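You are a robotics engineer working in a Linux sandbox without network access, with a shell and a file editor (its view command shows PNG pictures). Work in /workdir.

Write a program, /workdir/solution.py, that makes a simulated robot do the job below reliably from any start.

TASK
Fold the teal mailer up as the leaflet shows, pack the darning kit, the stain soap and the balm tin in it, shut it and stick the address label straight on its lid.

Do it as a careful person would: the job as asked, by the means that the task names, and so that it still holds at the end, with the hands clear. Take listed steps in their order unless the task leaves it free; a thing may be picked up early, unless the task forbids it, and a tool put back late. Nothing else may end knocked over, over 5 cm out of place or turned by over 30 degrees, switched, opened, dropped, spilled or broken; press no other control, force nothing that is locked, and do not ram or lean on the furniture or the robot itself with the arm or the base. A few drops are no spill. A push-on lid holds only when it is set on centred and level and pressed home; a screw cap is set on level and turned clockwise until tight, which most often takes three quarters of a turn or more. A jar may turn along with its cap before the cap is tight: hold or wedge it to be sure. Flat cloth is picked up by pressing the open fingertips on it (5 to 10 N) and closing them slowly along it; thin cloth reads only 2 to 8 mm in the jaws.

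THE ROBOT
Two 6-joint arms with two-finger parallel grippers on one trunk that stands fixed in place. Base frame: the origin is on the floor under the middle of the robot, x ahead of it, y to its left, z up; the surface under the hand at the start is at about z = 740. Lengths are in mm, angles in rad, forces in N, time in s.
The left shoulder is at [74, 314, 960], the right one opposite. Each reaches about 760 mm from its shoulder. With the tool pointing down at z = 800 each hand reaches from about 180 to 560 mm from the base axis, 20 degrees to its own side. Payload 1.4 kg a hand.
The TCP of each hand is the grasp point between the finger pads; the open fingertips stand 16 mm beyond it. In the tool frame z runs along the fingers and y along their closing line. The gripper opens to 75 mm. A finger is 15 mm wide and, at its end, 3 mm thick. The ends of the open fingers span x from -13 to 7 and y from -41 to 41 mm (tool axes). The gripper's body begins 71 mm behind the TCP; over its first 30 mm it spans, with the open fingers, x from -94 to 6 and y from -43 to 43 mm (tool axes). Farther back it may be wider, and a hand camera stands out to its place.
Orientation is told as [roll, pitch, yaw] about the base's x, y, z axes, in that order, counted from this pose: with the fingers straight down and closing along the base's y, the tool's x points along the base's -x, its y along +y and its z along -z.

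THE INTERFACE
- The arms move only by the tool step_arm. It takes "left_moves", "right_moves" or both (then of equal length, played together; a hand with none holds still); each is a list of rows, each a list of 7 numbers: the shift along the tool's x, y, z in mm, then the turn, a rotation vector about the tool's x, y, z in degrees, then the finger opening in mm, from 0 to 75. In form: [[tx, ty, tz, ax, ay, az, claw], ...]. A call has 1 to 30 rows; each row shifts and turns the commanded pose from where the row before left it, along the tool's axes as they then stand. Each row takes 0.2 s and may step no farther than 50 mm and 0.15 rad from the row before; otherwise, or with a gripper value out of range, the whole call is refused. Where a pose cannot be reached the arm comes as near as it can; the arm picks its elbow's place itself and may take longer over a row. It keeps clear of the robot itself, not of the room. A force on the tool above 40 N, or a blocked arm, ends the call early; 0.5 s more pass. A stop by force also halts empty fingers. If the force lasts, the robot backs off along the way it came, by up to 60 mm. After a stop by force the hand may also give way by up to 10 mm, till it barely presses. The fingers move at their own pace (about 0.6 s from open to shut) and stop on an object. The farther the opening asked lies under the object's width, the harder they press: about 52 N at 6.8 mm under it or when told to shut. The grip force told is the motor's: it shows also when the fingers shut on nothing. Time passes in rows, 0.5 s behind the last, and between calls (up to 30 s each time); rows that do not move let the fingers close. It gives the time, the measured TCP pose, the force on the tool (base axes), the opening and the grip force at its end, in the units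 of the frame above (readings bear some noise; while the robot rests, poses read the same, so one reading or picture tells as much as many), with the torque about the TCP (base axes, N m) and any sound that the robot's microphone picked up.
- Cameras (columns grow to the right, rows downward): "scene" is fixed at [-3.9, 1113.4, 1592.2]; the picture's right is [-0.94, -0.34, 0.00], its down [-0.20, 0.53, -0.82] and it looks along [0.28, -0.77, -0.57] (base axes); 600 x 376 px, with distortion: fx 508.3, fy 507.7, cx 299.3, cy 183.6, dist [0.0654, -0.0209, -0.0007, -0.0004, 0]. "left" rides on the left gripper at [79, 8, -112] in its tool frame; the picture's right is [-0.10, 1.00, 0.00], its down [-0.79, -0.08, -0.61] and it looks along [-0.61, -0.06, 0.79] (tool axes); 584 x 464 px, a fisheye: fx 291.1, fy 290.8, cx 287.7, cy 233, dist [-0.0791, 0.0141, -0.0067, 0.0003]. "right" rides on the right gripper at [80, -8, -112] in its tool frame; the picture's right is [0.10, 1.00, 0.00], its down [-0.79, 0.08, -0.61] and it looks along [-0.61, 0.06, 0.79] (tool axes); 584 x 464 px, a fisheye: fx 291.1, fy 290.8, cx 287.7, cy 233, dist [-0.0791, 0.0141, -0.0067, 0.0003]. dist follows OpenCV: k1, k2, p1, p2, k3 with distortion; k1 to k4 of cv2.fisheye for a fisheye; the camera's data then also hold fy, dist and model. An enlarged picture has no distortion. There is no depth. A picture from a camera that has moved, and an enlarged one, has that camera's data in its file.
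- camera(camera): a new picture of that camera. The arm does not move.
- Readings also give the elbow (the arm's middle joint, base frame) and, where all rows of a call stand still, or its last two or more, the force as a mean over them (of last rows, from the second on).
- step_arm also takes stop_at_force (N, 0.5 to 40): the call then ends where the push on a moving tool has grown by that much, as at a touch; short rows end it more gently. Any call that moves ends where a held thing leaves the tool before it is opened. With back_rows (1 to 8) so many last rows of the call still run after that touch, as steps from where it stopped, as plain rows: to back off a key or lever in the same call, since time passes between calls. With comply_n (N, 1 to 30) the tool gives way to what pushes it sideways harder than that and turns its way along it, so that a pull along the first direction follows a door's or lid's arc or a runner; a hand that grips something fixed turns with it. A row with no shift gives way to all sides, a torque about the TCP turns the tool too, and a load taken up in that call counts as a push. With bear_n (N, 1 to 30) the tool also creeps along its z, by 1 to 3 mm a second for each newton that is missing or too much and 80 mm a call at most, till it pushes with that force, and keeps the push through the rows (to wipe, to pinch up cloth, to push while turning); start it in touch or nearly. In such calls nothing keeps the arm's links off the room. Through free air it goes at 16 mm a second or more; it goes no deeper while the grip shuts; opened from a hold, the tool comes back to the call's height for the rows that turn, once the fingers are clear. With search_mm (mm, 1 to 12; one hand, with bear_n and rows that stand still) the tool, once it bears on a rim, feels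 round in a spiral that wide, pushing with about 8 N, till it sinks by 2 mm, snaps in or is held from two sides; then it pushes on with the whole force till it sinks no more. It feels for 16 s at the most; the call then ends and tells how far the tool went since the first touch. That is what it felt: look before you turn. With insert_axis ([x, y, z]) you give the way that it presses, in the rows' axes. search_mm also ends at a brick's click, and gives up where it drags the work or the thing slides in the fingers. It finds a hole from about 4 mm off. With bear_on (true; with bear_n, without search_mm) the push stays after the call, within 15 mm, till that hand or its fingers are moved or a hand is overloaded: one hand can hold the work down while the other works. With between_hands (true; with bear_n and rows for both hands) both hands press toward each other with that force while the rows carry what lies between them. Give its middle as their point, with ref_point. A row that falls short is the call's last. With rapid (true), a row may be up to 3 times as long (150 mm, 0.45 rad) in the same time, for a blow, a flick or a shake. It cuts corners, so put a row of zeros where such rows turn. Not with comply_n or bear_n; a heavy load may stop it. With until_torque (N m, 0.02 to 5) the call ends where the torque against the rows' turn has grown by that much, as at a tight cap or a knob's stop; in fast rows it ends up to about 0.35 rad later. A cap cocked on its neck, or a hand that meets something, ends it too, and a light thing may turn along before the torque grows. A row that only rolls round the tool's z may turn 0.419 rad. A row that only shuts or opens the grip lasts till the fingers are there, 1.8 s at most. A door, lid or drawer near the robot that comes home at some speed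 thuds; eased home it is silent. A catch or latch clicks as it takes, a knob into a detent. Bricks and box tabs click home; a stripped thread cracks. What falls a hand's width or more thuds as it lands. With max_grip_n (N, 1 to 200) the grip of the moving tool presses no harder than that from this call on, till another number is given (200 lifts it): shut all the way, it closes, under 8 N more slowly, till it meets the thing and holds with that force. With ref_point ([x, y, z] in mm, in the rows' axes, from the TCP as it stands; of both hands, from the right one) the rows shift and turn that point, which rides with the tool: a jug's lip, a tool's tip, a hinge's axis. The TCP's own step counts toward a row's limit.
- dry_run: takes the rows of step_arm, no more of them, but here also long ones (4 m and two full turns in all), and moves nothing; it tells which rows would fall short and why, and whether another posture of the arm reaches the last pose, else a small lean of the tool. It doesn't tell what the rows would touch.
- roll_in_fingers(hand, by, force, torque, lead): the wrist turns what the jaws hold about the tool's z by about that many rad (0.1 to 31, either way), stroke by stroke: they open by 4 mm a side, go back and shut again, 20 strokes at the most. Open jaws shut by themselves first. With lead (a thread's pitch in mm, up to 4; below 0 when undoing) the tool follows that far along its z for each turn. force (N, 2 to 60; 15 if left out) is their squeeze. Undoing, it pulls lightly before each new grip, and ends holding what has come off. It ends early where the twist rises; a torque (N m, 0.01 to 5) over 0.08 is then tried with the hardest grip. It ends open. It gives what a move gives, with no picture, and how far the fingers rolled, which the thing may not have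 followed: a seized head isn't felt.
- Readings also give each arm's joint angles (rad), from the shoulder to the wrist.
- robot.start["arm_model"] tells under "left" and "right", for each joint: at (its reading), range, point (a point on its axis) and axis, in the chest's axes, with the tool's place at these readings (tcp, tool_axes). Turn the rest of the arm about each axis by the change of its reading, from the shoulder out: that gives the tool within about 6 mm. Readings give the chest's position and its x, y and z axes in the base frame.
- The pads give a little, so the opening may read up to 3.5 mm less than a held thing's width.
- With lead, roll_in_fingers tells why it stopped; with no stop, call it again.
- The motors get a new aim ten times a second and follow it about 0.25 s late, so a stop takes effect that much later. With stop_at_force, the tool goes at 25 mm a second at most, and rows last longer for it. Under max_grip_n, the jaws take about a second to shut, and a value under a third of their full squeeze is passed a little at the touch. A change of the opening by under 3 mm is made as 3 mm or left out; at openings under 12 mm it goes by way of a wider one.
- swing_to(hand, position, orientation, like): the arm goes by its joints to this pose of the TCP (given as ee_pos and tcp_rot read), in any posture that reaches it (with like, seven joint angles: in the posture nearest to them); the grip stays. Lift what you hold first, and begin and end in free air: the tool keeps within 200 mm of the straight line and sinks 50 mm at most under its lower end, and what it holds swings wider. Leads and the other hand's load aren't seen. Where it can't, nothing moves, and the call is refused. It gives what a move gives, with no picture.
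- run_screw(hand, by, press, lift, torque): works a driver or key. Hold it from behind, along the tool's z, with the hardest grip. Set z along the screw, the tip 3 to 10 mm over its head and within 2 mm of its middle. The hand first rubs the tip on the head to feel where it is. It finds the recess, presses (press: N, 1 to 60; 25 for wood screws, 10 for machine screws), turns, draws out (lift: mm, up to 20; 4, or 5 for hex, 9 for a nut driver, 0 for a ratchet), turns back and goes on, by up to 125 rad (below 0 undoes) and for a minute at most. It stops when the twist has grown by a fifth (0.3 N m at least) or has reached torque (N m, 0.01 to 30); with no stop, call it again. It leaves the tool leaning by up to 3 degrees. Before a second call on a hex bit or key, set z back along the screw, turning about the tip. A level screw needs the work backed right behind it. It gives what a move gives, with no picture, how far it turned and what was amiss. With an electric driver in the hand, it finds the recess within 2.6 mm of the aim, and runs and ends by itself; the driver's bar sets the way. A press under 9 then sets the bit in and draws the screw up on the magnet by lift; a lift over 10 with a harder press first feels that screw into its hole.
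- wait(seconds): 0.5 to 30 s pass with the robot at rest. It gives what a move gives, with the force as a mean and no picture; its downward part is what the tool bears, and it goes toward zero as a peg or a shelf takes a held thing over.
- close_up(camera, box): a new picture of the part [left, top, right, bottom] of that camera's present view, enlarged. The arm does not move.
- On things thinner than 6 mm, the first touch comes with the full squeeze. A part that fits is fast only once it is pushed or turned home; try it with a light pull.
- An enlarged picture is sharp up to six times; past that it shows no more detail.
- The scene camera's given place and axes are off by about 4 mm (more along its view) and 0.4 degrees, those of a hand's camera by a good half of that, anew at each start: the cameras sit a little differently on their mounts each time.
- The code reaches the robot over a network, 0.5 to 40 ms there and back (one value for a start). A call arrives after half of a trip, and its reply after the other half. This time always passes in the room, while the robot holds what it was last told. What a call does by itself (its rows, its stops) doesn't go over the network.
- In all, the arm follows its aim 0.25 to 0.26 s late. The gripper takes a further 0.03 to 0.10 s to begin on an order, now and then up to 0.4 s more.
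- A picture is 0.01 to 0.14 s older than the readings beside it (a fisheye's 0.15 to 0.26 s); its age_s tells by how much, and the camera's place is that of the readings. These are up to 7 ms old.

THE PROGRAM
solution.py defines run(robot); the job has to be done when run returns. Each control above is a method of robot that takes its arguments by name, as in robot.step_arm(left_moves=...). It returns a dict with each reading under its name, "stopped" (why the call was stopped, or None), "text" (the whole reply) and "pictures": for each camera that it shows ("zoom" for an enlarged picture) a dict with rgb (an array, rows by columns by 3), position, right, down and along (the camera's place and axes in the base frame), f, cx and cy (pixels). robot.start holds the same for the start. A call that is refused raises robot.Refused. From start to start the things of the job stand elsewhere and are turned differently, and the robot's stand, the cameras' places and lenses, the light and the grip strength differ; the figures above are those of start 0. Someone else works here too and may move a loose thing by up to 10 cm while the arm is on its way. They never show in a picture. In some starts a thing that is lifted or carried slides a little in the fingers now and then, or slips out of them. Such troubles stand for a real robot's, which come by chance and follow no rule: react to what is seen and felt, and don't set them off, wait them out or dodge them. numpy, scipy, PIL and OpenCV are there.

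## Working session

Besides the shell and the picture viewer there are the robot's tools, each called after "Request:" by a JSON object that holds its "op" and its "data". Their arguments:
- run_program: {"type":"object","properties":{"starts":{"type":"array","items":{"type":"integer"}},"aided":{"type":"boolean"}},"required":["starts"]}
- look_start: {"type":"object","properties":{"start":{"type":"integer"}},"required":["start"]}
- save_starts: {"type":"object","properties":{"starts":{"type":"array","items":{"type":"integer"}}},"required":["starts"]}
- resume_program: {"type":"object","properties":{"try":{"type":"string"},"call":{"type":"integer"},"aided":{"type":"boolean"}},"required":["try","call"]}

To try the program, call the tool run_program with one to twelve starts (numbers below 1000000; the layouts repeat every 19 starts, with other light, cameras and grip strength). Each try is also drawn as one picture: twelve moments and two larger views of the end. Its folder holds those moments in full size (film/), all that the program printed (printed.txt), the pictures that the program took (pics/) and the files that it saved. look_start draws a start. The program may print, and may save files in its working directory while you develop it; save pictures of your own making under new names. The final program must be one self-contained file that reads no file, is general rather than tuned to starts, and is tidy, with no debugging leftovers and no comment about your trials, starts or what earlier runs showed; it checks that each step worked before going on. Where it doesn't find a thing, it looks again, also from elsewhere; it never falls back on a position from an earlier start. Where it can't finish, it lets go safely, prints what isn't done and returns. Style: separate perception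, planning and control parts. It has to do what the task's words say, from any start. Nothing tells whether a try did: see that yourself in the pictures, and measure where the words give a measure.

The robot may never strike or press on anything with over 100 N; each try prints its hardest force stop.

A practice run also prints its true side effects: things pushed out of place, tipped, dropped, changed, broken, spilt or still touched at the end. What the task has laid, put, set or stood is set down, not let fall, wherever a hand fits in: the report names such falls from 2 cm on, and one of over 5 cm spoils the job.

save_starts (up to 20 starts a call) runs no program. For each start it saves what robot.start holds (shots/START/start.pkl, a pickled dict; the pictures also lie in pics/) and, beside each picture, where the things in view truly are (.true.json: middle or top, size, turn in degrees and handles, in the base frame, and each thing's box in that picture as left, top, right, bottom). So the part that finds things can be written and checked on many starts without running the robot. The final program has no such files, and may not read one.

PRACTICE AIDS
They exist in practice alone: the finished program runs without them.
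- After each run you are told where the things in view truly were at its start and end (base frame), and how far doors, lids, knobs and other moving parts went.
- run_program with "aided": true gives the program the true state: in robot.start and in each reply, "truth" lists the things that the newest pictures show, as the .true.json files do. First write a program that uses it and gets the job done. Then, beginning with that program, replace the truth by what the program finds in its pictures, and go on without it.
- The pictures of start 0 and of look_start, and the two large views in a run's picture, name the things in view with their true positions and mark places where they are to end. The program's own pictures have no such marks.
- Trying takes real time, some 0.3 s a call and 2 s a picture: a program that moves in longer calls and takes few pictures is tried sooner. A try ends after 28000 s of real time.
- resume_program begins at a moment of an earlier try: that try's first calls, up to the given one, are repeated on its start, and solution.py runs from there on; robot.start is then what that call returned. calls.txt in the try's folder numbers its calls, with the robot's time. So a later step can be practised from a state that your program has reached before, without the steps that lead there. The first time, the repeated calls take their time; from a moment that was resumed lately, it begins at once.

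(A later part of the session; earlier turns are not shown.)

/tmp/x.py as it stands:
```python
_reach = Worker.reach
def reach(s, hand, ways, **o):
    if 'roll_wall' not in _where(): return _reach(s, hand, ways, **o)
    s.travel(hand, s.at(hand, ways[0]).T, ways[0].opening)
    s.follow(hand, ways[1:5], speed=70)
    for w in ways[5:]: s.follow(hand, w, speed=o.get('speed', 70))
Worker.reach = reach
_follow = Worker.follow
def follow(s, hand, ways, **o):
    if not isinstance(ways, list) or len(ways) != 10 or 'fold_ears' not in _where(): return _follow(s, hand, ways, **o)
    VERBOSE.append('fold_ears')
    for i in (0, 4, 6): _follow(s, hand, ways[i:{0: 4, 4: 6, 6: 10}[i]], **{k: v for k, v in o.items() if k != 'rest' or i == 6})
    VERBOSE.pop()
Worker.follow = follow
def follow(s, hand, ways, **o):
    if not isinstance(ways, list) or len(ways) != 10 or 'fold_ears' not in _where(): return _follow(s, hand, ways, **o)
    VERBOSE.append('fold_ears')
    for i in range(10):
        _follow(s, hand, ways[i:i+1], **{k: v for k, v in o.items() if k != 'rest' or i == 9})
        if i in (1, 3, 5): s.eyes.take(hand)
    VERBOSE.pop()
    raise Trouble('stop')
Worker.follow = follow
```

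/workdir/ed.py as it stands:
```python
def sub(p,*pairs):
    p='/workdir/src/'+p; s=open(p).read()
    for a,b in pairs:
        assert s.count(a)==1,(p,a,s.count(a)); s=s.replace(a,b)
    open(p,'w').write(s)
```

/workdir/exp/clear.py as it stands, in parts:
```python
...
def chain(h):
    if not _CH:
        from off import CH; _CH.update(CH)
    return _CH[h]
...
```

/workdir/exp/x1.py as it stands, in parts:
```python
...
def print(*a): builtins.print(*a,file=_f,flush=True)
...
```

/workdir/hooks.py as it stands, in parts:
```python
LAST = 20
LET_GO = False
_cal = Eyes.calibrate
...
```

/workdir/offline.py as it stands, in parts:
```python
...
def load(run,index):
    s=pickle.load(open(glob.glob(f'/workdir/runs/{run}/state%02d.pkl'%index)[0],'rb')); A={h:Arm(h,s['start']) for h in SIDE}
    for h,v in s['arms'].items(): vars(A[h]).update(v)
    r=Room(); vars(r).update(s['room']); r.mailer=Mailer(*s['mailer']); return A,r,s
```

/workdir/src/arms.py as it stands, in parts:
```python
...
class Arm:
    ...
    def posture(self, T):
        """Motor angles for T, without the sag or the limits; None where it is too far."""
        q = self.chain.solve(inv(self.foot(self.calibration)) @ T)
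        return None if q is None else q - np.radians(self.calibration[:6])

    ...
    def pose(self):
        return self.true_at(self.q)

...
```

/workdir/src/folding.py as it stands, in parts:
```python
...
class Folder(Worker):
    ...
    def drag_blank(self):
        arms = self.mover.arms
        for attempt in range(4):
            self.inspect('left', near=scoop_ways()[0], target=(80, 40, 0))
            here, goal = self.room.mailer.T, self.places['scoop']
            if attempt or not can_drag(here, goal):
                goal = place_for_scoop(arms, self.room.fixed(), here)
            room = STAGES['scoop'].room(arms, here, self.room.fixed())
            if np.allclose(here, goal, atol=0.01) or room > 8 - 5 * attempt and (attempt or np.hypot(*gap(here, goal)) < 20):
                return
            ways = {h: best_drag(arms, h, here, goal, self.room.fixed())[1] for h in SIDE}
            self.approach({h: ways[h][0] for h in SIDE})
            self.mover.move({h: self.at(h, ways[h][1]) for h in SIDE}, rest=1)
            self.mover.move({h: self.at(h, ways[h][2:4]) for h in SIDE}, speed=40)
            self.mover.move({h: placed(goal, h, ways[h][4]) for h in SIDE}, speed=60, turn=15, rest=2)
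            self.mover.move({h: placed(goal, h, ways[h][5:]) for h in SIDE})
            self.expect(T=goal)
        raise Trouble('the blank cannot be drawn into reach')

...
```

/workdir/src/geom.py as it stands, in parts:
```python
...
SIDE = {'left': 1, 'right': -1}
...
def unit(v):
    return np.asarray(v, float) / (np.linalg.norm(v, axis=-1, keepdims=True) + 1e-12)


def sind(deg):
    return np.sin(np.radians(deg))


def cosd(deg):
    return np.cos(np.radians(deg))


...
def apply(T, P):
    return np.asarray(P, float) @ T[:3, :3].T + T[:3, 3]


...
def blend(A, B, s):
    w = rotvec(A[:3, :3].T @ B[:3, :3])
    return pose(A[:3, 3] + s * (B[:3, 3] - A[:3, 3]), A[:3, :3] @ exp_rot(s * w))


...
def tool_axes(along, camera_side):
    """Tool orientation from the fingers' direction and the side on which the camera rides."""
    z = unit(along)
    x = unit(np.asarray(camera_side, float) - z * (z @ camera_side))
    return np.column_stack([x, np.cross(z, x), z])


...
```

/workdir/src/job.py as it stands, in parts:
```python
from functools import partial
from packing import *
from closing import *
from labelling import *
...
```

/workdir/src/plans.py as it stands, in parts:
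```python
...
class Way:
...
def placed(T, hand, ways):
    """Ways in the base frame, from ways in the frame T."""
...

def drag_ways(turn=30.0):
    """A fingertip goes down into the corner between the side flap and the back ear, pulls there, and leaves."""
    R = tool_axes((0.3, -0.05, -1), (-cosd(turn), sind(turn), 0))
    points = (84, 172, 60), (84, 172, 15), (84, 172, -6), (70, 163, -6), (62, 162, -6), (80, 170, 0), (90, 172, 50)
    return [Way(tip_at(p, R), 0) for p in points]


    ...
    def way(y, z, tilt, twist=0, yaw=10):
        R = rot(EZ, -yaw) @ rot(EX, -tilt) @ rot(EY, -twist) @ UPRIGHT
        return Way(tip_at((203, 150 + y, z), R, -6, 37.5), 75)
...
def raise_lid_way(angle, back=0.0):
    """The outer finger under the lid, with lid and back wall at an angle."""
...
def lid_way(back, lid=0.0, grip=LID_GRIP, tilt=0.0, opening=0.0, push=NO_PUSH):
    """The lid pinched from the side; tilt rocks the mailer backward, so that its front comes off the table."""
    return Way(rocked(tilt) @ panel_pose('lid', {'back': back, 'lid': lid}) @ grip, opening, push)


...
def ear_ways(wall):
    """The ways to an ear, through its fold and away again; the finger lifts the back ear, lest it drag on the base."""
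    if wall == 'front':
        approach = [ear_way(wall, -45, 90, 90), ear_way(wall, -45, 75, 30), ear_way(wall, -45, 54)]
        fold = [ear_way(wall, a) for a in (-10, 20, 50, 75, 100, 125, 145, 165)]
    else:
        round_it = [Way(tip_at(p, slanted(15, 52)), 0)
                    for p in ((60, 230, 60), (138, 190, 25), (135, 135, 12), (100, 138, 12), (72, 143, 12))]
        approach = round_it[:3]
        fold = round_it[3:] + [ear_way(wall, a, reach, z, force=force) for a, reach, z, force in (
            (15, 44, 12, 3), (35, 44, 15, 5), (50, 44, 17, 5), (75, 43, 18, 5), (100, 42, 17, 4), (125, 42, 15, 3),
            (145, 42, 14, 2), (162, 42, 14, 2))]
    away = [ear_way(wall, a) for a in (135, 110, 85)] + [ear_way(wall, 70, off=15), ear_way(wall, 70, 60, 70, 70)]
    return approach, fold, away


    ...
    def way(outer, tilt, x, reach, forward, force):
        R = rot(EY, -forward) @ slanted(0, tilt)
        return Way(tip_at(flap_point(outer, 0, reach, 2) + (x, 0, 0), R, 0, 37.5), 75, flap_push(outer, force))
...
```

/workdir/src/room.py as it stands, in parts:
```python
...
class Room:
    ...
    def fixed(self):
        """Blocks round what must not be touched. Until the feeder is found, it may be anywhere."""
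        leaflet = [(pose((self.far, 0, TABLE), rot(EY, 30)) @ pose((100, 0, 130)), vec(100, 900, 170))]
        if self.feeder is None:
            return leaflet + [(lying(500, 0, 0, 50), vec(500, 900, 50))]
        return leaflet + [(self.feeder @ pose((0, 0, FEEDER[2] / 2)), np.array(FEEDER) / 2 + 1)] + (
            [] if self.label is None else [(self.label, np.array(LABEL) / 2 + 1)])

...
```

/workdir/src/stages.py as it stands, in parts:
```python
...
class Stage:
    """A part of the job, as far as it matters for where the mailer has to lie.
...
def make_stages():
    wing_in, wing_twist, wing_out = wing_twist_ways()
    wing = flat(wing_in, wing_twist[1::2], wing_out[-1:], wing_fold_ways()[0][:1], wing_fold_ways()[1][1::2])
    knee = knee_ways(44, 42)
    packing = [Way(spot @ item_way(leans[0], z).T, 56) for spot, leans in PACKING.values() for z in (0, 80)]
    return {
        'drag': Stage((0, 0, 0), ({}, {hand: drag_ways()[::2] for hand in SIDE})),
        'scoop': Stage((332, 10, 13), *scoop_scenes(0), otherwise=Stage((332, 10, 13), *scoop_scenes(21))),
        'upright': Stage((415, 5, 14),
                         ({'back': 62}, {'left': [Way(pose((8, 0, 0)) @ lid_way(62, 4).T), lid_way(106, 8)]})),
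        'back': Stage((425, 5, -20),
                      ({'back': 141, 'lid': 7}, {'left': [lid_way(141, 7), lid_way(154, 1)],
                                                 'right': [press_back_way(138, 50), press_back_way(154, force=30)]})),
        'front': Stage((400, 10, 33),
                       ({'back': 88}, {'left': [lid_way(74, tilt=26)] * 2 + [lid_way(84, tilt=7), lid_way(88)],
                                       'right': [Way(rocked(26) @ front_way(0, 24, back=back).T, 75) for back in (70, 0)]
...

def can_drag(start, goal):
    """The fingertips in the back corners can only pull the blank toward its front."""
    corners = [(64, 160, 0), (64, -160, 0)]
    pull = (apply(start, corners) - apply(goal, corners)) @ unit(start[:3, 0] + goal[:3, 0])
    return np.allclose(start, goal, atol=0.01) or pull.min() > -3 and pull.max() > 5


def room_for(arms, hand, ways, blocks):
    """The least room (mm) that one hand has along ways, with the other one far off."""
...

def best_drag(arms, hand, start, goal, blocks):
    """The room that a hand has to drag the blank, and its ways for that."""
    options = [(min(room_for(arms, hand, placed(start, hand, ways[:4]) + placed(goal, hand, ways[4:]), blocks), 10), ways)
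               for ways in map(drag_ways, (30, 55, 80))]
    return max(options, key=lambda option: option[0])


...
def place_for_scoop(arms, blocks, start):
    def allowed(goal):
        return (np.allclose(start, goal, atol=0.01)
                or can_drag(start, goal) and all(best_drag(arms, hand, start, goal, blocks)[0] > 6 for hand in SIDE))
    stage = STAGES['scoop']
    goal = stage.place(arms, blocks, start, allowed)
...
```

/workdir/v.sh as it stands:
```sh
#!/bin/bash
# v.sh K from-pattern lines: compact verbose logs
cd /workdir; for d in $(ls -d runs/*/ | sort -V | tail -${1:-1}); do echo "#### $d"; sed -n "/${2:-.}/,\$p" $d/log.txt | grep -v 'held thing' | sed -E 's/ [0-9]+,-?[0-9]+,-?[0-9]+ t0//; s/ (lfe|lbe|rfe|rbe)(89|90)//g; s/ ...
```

View /workdir/v/a.png

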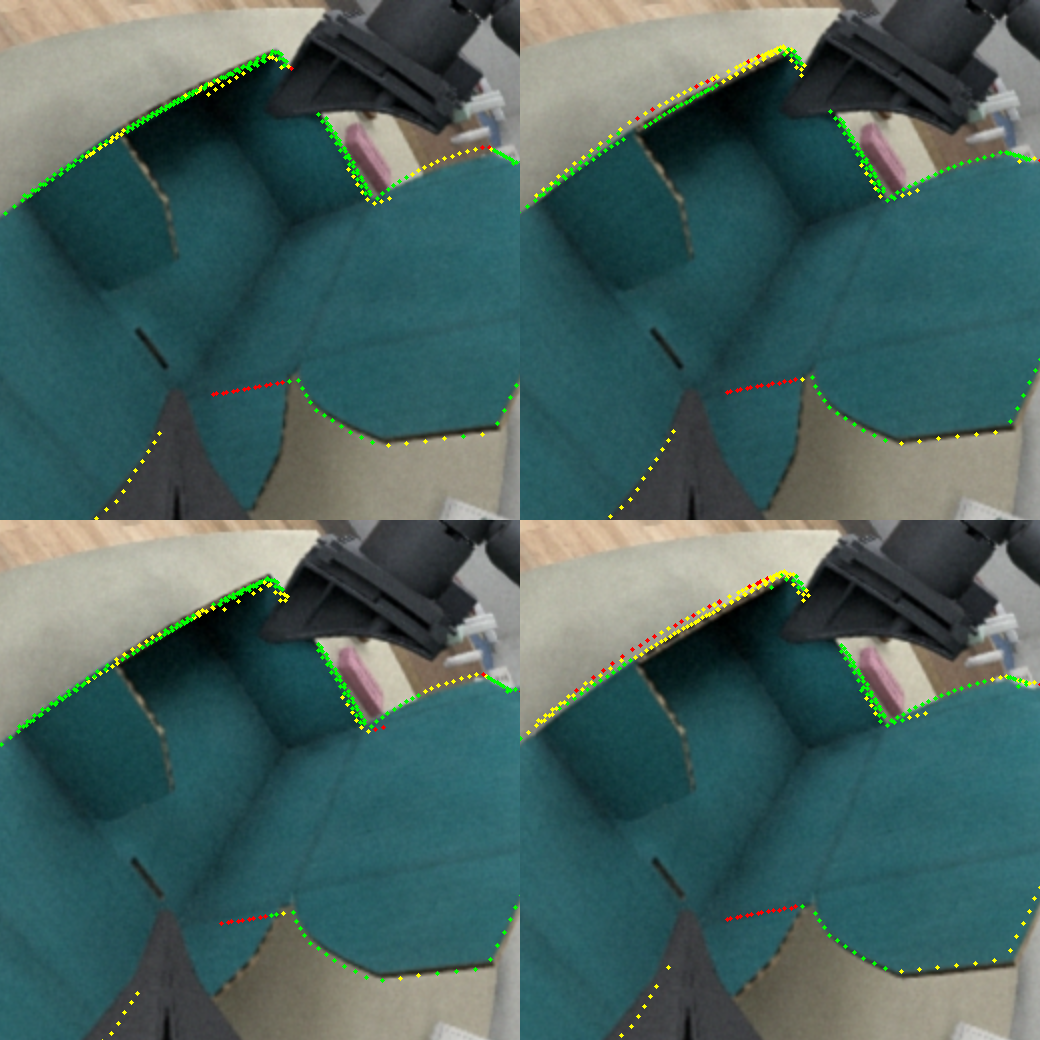

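Request:
{"op": "resume_program", "data": {"try": "126_start27", "call": 205, "aided": true}}

```text
start 27: the program ran to its end; ended at 479 s after 27 calls; force stops 0; side effects: care parcel left side is still touched; care parcel left inner is still touched; picture: runs/127_start27/film.png
truly, at the start (base frame, mm): teal mailer middle [375.0, 11.0, 741.0], turned -107.0 degrees; darning kit middle [364.0, 318.0, 748.0], turned -55.0 degrees; teal mailer inside top [379.0, 10.0, 743.0], turned -107.0 degrees; stain soap middle [547.0, 312.0, 748.0], turned -142.0 degrees; balm tin middle [652.0, 316.0, 748.0], turned 17.0 degrees; address label middle [439.0, -367.0, 815.0], turned -68.0 degrees; label feeder middle [474.0, -353.0, 777.0], turned -68.0 degrees; teal mailer right inner wall middle [313.0, -192.0, 741.0], turned to 0.0 degrees (shut 90.0, open 0.0); teal mailer right wall top middle [324.0, -157.0, 741.0], turned to 0.0 degrees (shut 90.0, open 0.0); teal mailer right back ear middle [429.0, -141.0, 741.0], turned to 0.0 degrees (shut 90.0, open 0.0); teal mailer right outer wall middle [334.0, -121.0, 741.0], turned to 0.0 degrees (shut 90.0, open 0.0); teal mailer right lid wing middle [527.0, -159.0, 741.0], turned to 0.0 degrees (shut 90.0, open 0.0); teal mailer right front ear middle [245.0, -84.0, 741.0], turned to -0.0 degrees (shut 90.0, open 0.0)
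truly, at the end (base frame, mm): teal mailer middle [398.0, 83.0, 743.0], turned -86.0 degrees; darning kit middle [466.0, 433.0, 748.0], turned 18.0 degrees; teal mailer inside top [402.0, 83.0, 744.0], turned -86.0 degrees; stain soap middle [547.0, 312.0, 748.0], turned -142.0 degrees; balm tin middle [411.0, 530.0, 748.0], turned 53.0 degrees; address label middle [439.0, -367.0, 815.0], turned -68.0 degrees; teal mailer left front ear middle [356.0, 181.0, 774.0], turned to 89.6 degrees (shut 90.0, open 0.0); teal mailer left wall top middle [391.0, 184.0, 809.0], turned to 93.2 degrees (shut 90.0, open 0.0); teal mailer left outer wall middle [391.0, 187.0, 776.0], turned to 89.6 degrees (shut 90.0, open 0.0); teal mailer left inner wall middle [392.0, 180.0, 776.0], turned to 87.2 degrees (shut 90.0, open 0.0); teal mailer right back ear middle [484.0, -36.0, 776.0], turned to -31.1 degrees (shut 90.0, open 0.0); teal mailer left back ear middle [427.0, 185.0, 774.0], turned to 89.6 degrees (shut 90.0, open 0.0); teal mailer right outer wall middle [406.0, -54.0, 744.0], turned to -0.5 degrees (shut 90.0, open 0.0); teal mailer right front ear middle [369.0, -19.0, 776.0], turned to 90.0 degrees (shut 90.0, open 0.0); teal mailer back wall middle [462.0, 87.0, 777.0], turned to 89.9 degrees (shut 90.0, open 0.0); teal mailer right wall top middle [409.0, -92.0, 744.0], turned to 0.7 degrees (shut 90.0, open 0.0)
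truly, parts that move: teal mailer right inner wall turns from 90 (shut) to 0 (open) degrees: 0 at the start, 0 to 0.7 on the way, 0.6 at the end; teal mailer right wall top turns from 90 (shut) to 0 (open) degrees: 0 at the start, 0 to 0.9 on the way, 0.7 at the end; teal mailer right back ear turns from 90 (shut) to 0 (open) degrees: 0 at the start, -76.9 to 1.3 on the way, -31.1 at the end; teal mailer right outer wall turns from 90 (shut) to 0 (open) degrees: 0 at the start, -0.6 to 4.1 on the way, -0.5 at the end; teal mailer right lid wing turns from 90 (shut) to 0 (open) degrees: 0 at the start, 0 to 0 on the way, -0 at the end; teal mailer right front ear turns from 90 (shut) to 0 (open) degrees: -0 at the start, -0 to 151.6 on the way, 90 at the end; teal mailer front wall turns from 90 (shut) to 0 (open) degrees: 0 at the start, 0 to 90.2 on the way, 89.8 at the end; teal mailer back wall turns from 90 (shut) to 0 (open) degrees: -0 at the start, -0 to 161.8 on the way, 89.9 at the end
```

```bash
cd /workdir; ./v.sh 1 . 30 220; ls runs/127*/pics
```

```text
#### runs/127_start27/
== 11 fold_ears('right',) call 205 t=442 TRUE 400,76,5 t2 F90 B90 lo90 lt93 li87
 fit1 c207 v1 sup 0.95 n235 err [-0. 0.4 -2.9] 1 F86~1/90 B90~2/90 L2~2/? rbe-41~2/? 15<inspect:1997<inspect_held:2215<in
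 fit2 c214 v1 sup 0.86 n222 err [ 3.7 2.9 -3.2] -0 F87~1/90 B89~1/90 L3~2/? rfe82~25/? 15<inspect:1997<inspect_held:2215<in
 edge right front ear 107 None
 @2232 c217 r tip[ 104. -141. 2.] lag[ 1. -5. -6.] a1 w0.0 400,76,5 t2 F90 lo90 lt93 li87 rbe-30
 @2232 c218 r tip[ 76. -149. 2.] lag[ 0. -8. -7.] a2 w0.0 400,76,5 t2 F90 lo90 lt93 li87 rbe-31
 @2232 c220 r tip[ 72. -146. 6.] lag[ 2. -6. -3.] a1 w0.0 397,76,3 t2 F90 lo90 lt93 li87 rbe-31
 @2232 c221 r tip[ 73. -143. 9.] lag[ 5. -8. -4.] a2 w0.0 392,78,-0 t2 F90 lo90 lt93 li87 rbe-31 ro4
 @2232 c223 r tip[ 23. -124. 9.] lag[-27. 8. -7.] a6 w0.0 394,79,2 t1 lo90 lt93 li87 rbe-31
 @2232 c224 r tip[ 22. -106. 19.] lag[-17. 10. 2.] a4 w0.0 394,79,2 t1 lo90 lt93 li87 rbe-31
 @2232 c226 r tip[ 33. -92. 20.] lag[-3. 6. 4.] a2 w0.0 394,79,2 t1 F90 lo90 lt93 li87 rbe-31
 @2232 c227 r tip[ 44. -80. 21.] lag[6. 1. 7.] a2 w0.0 395,79,2 t1 B90 lo90 lt93 li87 rbe-31
 @2232 c228 r tip[ 53. -71. 17.] lag[ 7. -3. 5.] a2 w0.0 395,79,2 t1 B90 lo90 lt93 li87 rbe-31
 @2232 c229 r tip[ 57. -69. 15.] lag[ 6. -5. 2.] a1 w0.0 398,81,4 t1 B90 lo90 lt93 li87 rbe-31
FAIL Trouble('stop') [('fold_ears', 2232), ('follow', 22)] call 229 TRUE 398,81,4 t1 B90 lo90 lt93 li87 rbe-31
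245_right.json
245_right.png
253_right.json
253_right.png
258_right.json
258_right.png
261_right.json
261_right.png
264_right.json
264_right.png
270_zoom.json
270_zoom.png
271_left.json
271_left.png
272_right.json
272_right.png
```

```bash
cd /workdir; rm /tmp/x.py; sed -i 's/^LET_GO = False/LET_GO = True/' hooks.py; cat offline.py tplace.py; sed -n 1,125p src/outline.py
```

```text
import sys,pickle,glob,numpy as np,cv2
sys.path.insert(0,'/workdir/src')
from things import *; from room import *; from arms import *
np.set_printoptions(precision=1,suppress=True,linewidth=220)
def view_of(d,table=None):
    v=View(dict(rgb=d['rgb'],right=d['pose'][:3,0],down=d['pose'][:3,1],along=d['pose'][:3,2],position=d['pose'][:3,3],f=d['f'][0],fy=d['f'][1],cx=d['centre'][0],cy=d['centre'][1],dist=d['dist'],model='fisheye' if d['fisheye'] else ''))
    v.clear=np.float32(d['clear']); v.name=d['name']; v.table=None if table is None else table.get(v.name); return v
def rundir(n): return glob.glob('/workdir/runs/%03d_*'%n)[0]
def load(run,index):
    s=pickle.load(open(glob.glob(f'/workdir/runs/{run}/state%02d.pkl'%index)[0],'rb')); A={h:Arm(h,s['start']) for h in SIDE}
    for h,v in s['arms'].items(): vars(A[h]).update(v)
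    r=Room(); vars(r).update(s['room']); r.mailer=Mailer(*s['mailer']); return A,r,s
from offline import *; from stages import *; from lay import layout; import time
S=make_stages()
def setup(n):
    st=pickle.load(open(f'shots/{n}/start.pkl','rb')); L=layout(n); m=L['teal mailer']; l=L['address label']
    r=Room(); r.mailer=Mailer(lying(*m['centre'][:2],m['yaw']+90)); r.label=lying(*l['centre'][:2],l['yaw']+90,75); r.feeder=r.label@pose((38,0,-75)); r.far=apply(r.mailer.T,(316,0,0))[0]+80
    for k in ITEMS: r.items[k]=lying(*L[k]['centre'][:2],L[k]['yaw'])
    return {h:Arm(h,st) for h in SIDE},r
if __name__=='__main__':
  print('   '+''.join('%-20s'%k for k in S))
  for n in map(int,sys.argv[1:]) if sys.argv[1:] else range(19):
    A,r=setup(n); T=r.mailer.T; s='%2d '%n; t=time.time()
    for k,st in S.items():
        if k=='drag': s+='%3.0f,%4.0f,%3.0f:%3.0f    '%(*T[:2,3],heading(T),st.room(A,T,r.fixed())); continue
        G=place_for_scoop(A,r.fixed(),T) if k=='scoop' else st.place(A,r.fixed(),T); s+='%3.0f,%4.0f,%3.0f:%3.0f%s   '%(*G[:2,3],heading(G),st.room(A,G,r.fixed()),'*' if np.allclose(G,T) else ' '); T=G
    print(s,'%.0fs'%(time.time()-t),flush=True)
import cv2
import numpy as np
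from geom import *
from camera import *
from mailer import *

TEAL = 0.27


def outline_samples():
    """Points along all panels' edges in the flat blank: panel, place, direction and outward normal."""
    rows = []
    for index, (_, _, _, outline) in enumerate(PANELS.values()):
        spin = np.sign(np.cross(outline, np.roll(outline, -1, 0))[:, 2].sum())
        for a, b in zip(outline, np.roll(outline, -1, 0)):
            n, along = max(1, int(np.linalg.norm(b - a) / 6)), unit(b - a)
            rows += [(index, a + (b - a) * (i + 0.5) / n, along, spin * np.cross(along, EZ)) for i in range(n)]
    return [np.array(column) for column in zip(*rows)]


def carried_by(name):
    """Which panels turn with a panel's fold."""
    def lineage(panel):
        return [] if panel is None else [panel] + lineage(PANELS[panel][0])
    return np.array([name in lineage(panel) for panel in PANELS])


SAMPLES = outline_samples()
CARRIED = {name: carried_by(name) for name in PANELS}


class Silhouette:
    """The points of the mailer's outline that stand against the background in one view."""

    def __init__(self, view, poses):
        panel, place, along, outward = SAMPLES
        R = poses[panel, :3, :3]
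        P = np.einsum('nab,nb->na', R, place) + poses[panel, :3, 3]
        along, outward = np.einsum('nab,nb->na', R, along), np.einsum('nab,nb->na', R, outward)
        covered = np.zeros((view.height, view.width), np.uint8)
        uv = view.project(P)
        for index in range(len(poses)):
            cv2.fillPoly(covered, [np.int32(np.clip(uv[panel == index], -999, 1999) * 8)], 1, shift=3)
        across = unit(np.cross(along, P - view.pose[:3, 3]))
        across *= np.sign((across * outward).sum(1))[:, None]
        P = P + across * (CARD / 2 * np.abs((across * R[:, :, 2]).sum(1)))[:, None]
        uv = view.project(P)
        normal = unit((view.project(P + along) - uv)[:, ::-1] * (1, -1))
        scale = ((view.project(P + across) - uv) * normal).sum(1)
        normal *= np.sign(scale)[:, None]
        scale = np.abs(scale)
        outside = uv + normal * np.maximum(4, 4 * scale)[:, None]
        keep = (view.sees(uv) & view.sees(outside) & (sample(covered, outside) == 0)
                & (sample(covered, uv - normal * (2 + 2 * scale)[:, None]) == 1))
        self.view, self.panel, self.points, self.across = view, panel[keep], P[keep], across[keep]
        self.uv, self.normal, self.scale = uv[keep], normal[keep], scale[keep]

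    def edges(self, reach):
        """How far out (pixels) the nearest step from teal to a pale ground lies, and where there is one."""
        step = 0.5 if reach < 10 else 1.0
        s = np.arange(-reach - 3, reach + 3.01, step)
        uv = self.uv[:, None] + self.normal[:, None] * s[:, None]
        red, teal, k = sample(self.view.red, uv), sample(self.view.teal, uv), int(3 / step)
        rise = (red[:, 2:] - red[:, :-2])[:, k - 1:1 - k]
        s = s[k:-k]
        fits = ((teal[:, :-2 * k] > TEAL) & (teal[:, 2 * k:] < TEAL - 0.1) & (red[:, 2 * k:] > 1.35 * red[:, :-2 * k] + 16)
                & self.view.sees(uv[:, k:-k]))
        peak = (rise >= np.roll(rise, 1, 1)) & (rise >= np.roll(rise, -1, 1)) & (rise > 6 * step)
        merit = np.where(fits & peak, rise / (1 + (2 * s / reach) ** 2), 0)[:, 1:-1]
        best, row = merit.argmax(1) + 1, np.arange(len(merit))
        a, b, c = rise[row, best - 1], rise[row, best], rise[row, best + 1]
        return s[best] + step * 0.5 * (a - c) / np.minimum(a - 2 * b + c, -1e-3), merit.max(1) > 0

    def verdict(self):
        """For each point, whether the picture confirms it and whether it speaks against it."""
        offset, found = self.edges(4)
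        slack = np.maximum(2.0, 2.0 * self.scale)
        step = self.normal * (slack + 2)[:, None]
        inner, outer = sample(self.view.teal, self.uv - step), sample(self.view.teal, self.uv + step)
        bright = sample(self.view.red, self.uv - step) > 90
        hit = found & (np.abs(offset) < slack)
        return hit, ~hit & ((outer > TEAL) | (inner < TEAL) & bright)


class Fit:
    """The mailer fitted to its outline in some views.

    The guess is trusted to within spread: shifts (mm) and turns (degrees) along the base's axes,
    and degrees by fold for the folds that may differ.
    """

    def __init__(self, views, guess, spread, fold_spread, start=None, reach=30.0):
        self.views, self.guess, self.loose = views, guess, list(fold_spread)
        self.spread = np.r_[spread, list(fold_spread.values())] + 1e-4
        self.change = np.zeros(len(self.spread))
        if start is not None:
            self.change[:len(start)] = start
        for mm in np.geomspace(reach, 2.5, 11):
            self.improve(mm)
        self.mailer = self.changed()
        poses = self.mailer.poses()
        self.hits, self.misses = np.zeros(len(PANELS)), np.zeros(len(PANELS))
        for view in views:
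            outline = Silhouette(view, poses)
            for count, which in zip((self.hits, self.misses), outline.verdict() if len(outline.uv) else ()):
                np.add.at(count, outline.panel[which], 1)
        self.support = self.hits.sum() / (self.hits.sum() + self.misses.sum() + 10)
        self.doubt = np.sqrt(np.diag(np.linalg.inv(self.information)))

    def changed(self):
        T, c = self.guess.T, self.change
        return self.guess.changed(pose(T[:3, 3] + c[:3], exp_rot(np.radians(c[3:6])) @ T[:3, :3]),
                                  {name: self.guess.folds[name] + d for name, d in zip(self.loose, c[6:])})

    def improve(self, reach):
        mailer = self.changed()
        poses = mailer.poses()
        rows, errors, weights = [np.zeros((0, len(self.change)))], [[]], [[]]
        for view in self.views:
            outline = Silhouette(view, poses)
            if len(outline.uv) < 3:
                continue
            offset, found = outline.edges(int(max(3, reach * np.median(outline.scale))))
            P, m, panel, scale = (a[found] for a in (outline.points, outline.across, outline.panel, outline.scale))
            J = [m, np.radians(np.cross(P - mailer.T[:3, 3], m))]
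```

```bash
cd /workdir; python3 tplace.py 0 2 3 5 6 7 9 10 14 16 17 18 | cut -c1-125
```

```text
   drag                scoop               upright             back                front               left                ri
 0 302,  48,  3: 49    301,   5,  5: 19    415,   5, 14: 36    425,   5,-20: 22    400,  10, 33: 15    400,  10, -6: 33    40
 2 359, -86,-20: 40    313,  18,  3: 19    415,   5, 14: 36    425,   5,-20: 22    400,  10, 33: 15    400,  10, -6: 33    40
 3 234, -29,-12:-37    234, -29,-12:  3*   415,   5, 14: 36    425,   5,-20: 22    400,  10, 33: 15    400,  10, -6: 21    40
 5 240, -27, -4: -3    240, -27, -4:  3*   415,   5, 14: 27    425,   5,-20: 22    400,  10, 33: 15    400,  10, -6: 32    40
 6 407,  39,-19: 41    325,   8, 10: 22    415,   5, 14: 36    425,   5,-20: 22    400,  10, 33: 15    400,  10, -6: 33    40
 7 406,  30, 20:-12    332,  10, 13: 15    400,   7,  8: 15    425,   5,-20: 22    361,  21, 22: 16    400,  10, -6: 33    40
 9 436,  37,-14: 46    332,  10, 13: 25    415,   5, 14: 36    425,   5,-20: 22    400,  10, 33: 15    400,  10, -6: 33    40
10 355,-101, 13: -3    327,  11, 12: 23    415,   5, 14: 36    425,   5,-20: 22    400,  10, 33: 15    400,  10, -6: 33    40
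14 366,-116, 28: 32    291,   2, 19: 14    415,   5, 14: 36    425,   5,-20: 22    400,  10, 33: 15    400,  10, -6: 33    40
16 356, 133,-19: 41    283,  25,  2: 15    403,  10, 12: 14    425,   5,-20: 22    368,   1, 21: 14    400,  10, -6: 33    40
17 261,  33, 25:-40    261,  33, 25:  2*   406,  40, 15: 14    415,  51,-14: 20    396,  38, 36: 14    383,  31, -7: 23    40
18 269,   0,-15:-12    270,  23,-12: 16    415,   5, 14: 36    425,   5,-20: 22    400,  10, 33: 15    400,  10, -6: 33    40
```

```bash
cd /workdir; cp -r src /tmp/src_126; cat > /tmp/e.py <<'E'
from ed import sub
sub('plans.py', ('''def drag_ways(turn=30.0):
    """A fingertip goes down into the corner between the side flap and the back ear, pulls there, and leaves."""
    R = tool_axes((0.3, -0.05, -1), (-cosd(turn), sind(turn), 0))
    points = (84, 172, 60), (84, 172, 15), (84, 172, -6), (70, 163, -6), (62, 162, -6), (80, 170, 0), (90, 172, 50)
''', '''def drag_ways(turn=30.0, notch=False):
    """A fingertip goes down into the corner before the back ear or the notch behind it, drags there, and leaves."""
    R = tool_axes((0.1 if notch else 0.3, -0.05, -1), (-cosd(turn), sind(turn), 0))
    if notch:
        points = (146, 154, 60), (146, 154, 15), (146, 154, -6), (142, 128, -6), (143, 125, -6), (140, 146, 0), (142, 154, 50)
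    else:
        points = (84, 172, 60), (84, 172, 15), (84, 172, -6), (70, 163, -6), (62, 162, -6), (80, 170, 0), (90, 172, 50)
'''),
("((60, 230, 60), (138, 190, 25), (135, 135, 12), (100, 138, 12), (72, 143, 12))", "((60, 230, 60), (136, 186, 28), (132, 126, 17), (98, 129, 17), (74, 136, 16))"),
("(15, 44, 12, 3), (35, 44, 15, 5), (50, 44, 17, 5)", "(15, 40, 15, 3), (35, 42, 16, 5), (50, 43, 17, 5)"))
sub('stages.py', ("""        'drag': Stage((0, 0, 0), ({}, {hand: drag_ways()[::2] for hand in SIDE})),
""", """        'drag': Stage((0, 0, 0), *(({}, {hand: drag_ways(55, notch)[::2] for hand in SIDE}) for notch in (False, True))),
"""),
('''def can_drag(start, goal):
    """The fingertips in the back corners can only pull the blank toward its front."""
    corners = [(64, 160, 0), (64, -160, 0)]
    pull = (apply(start, corners) - apply(goal, corners)) @ unit(start[:3, 0] + goal[:3, 0])
    return np.allclose(start, goal, atol=0.01) or pull.min() > -3 and pull.max() > 5
''', '''def can_pull(start, goal):
    """Fingertips in the corners can only pull the blank toward its front; in the notches they can take it any way."""
    corners = [(64, 160, 0), (64, -160, 0)]
    pull = (apply(start, corners) - apply(goal, corners)) @ unit(start[:3, 0] + goal[:3, 0])
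    return pull.min() > -3 and pull.max() > 5
'''),
('''def best_drag(arms, hand, start, goal, blocks):
    """The room that a hand has to drag the blank, and its ways for that."""
    options = [(min(room_for(arms, hand, placed(start, hand, ways[:4]) + placed(goal, hand, ways[4:]), blocks), 10), ways)
               for ways in map(drag_ways, (30, 55, 80))]
    return max(options, key=lambda option: option[0])
''', '''def best_drag(arms, start, goal, blocks):
    """The room that the hands have to drag the blank, and the ways of each for that."""
    def room(hand, ways):
        return min(room_for(arms, hand, placed(start, hand, ways[:4]) + placed(goal, hand, ways[4:]), blocks), 10)
    best = -np.inf, None
    for notch in (False, True) if can_pull(start, goal) else (True,):
        if best[0] < 10:
            ways = {hand: max((drag_ways(turn, notch) for turn in (30, 55, 80)), key=partial(room, hand)) for hand in SIDE}
            best = max(best, (min(room(hand, ways[hand]) for hand in SIDE), ways), key=lambda option: option[0])
    return best
'''),
("""        return (np.allclose(start, goal, atol=0.01)
                or can_drag(start, goal) and all(best_drag(arms, hand, start, goal, blocks)[0] > 6 for hand in SIDE))
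""", """        return np.allclose(start, goal, atol=0.01) or best_drag(arms, start, goal, blocks)[0] > 6
"""),
("import numpy as np\n", "from functools import partial\nimport numpy as np\n"))
sub('folding.py', ("if attempt or not can_drag(here, goal):", "if attempt or best_drag(arms, here, goal, self.room.fixed())[0] < 2:"),
("ways = {h: best_drag(arms, h, here, goal, self.room.fixed())[1] for h in SIDE}", "ways = best_drag(arms, here, goal, self.room.fixed())[1]"))
E
PYTHONPATH=/workdir python3 /tmp/e.py; python3 tplace.py 0 2 3 5 6 7 10 14 16 17 18 | cut -c1-85,200-; python3 - <<'E'
import sys; sys.path.insert(0,'/workdir')
from offline import *; from stages import *
A,r,s=load('126_start37',4); a=A['left']; np.set_printoptions(precision=2); print(a.chain.range.T)
P=s['job']['places']
over=placed(r.mailer.T,'left',[lid_way(62,4)])+placed(P['upright']@pose((8,0,0)),'left',[lid_way(62,4)])
T=[a.aim]+[w.T for w in over]
for X,Y in zip(T,T[1:]):
    for k in np.linspace(0,1,4): print(a.posture(blend(X,Y,k)))
A,r,s=load('126_start36',3); a=A['left']
for x in (10,20,35,50,65,80): print(x,a.posture(placed(r.mailer.T,'left',raise_lid_way(x)).T))
E
```

```text
   drag                scoop               upright             back                fr    
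 0 302,  48,  3: 44    332,  10, 13: 25    415,   5, 14: 36    425,   5,-20: 22    40     0s
 2 359, -86,-20:-300    313,  18,  3: 19    415,   5, 14: 36    425,   5,-20: 22    46     7s
 3 234, -29,-12:-19    273,  14, 15: 14    415,   5, 14: 36    425,   5,-20: 22    40     10s
 5 240, -27, -4: 18    286,   4, 16: 14    415,   5, 14: 27    425,   5,-20: 22    40     13s
 6 407,  39,-19:-300    325,   8, 10: 22    415,   5, 14: 36    425,   5,-20: 22    46     8s
 7 406,  30, 20:-300    332,  10, 13: 15    400,   7,  8: 15    425,   5,-20: 22    36     6s
10 355,-101, 13: -3    332,  10, 13: 25    415,   5, 14: 36    425,   5,-20: 22    40     0s
14 366,-116, 28: 23    332,  10, 13: 25    415,   5, 14: 36    425,   5,-20: 22    40     0s
16 356, 133,-19: 36    331,  10, 14: 15    403,  10, 12: 14    425,   5,-20: 22    36     14s
17 261,  33, 25:-34    274,   2, 14: 15    406,  40, 15: 14    415,  51,-14: 20    39     19s
18 269,   0,-15:  4    304,  16, 14: 14    415,   5, 14: 36    425,   5,-20: 22    40     9s
[[-2.58 -1.54  0.03 -1.54  0.03 -2.06]
 [ 3.02  2.06  3.05  1.54  3.11  2.06]]
[ 0.23  0.52  1.77  1.02  0.61 -1.61]
[ 0.24  0.69  1.54  1.22  0.61 -1.6 ]
[ 0.24  0.87  1.26  1.45  0.62 -1.59]
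[ 0.25  1.1   0.88  1.72  0.62 -1.58]
[ 0.25  1.1   0.88  1.72  0.62 -1.58]
[ 0.19  1.09  0.9   1.55  0.58 -1.37]
[ 0.15  1.05  0.96  1.31  0.55 -1.12]
[ 0.11  1.    1.05  1.02  0.56 -0.83]
10 [-0.24  0.77  2.59 -0.99  0.66  0.68]
20 [-0.08  0.74  2.7  -1.35  0.78  0.81]
35 [-0.07  0.73  2.82 -1.65  0.73  0.69]
50 [-0.05  0.5   2.9  -1.48  0.62  0.37]
65 [ 0.03  0.12  2.96 -1.04  0.62  0.  ]
80 [ 0.19 -0.29  2.97 -0.54  0.77 -0.3 ]
```

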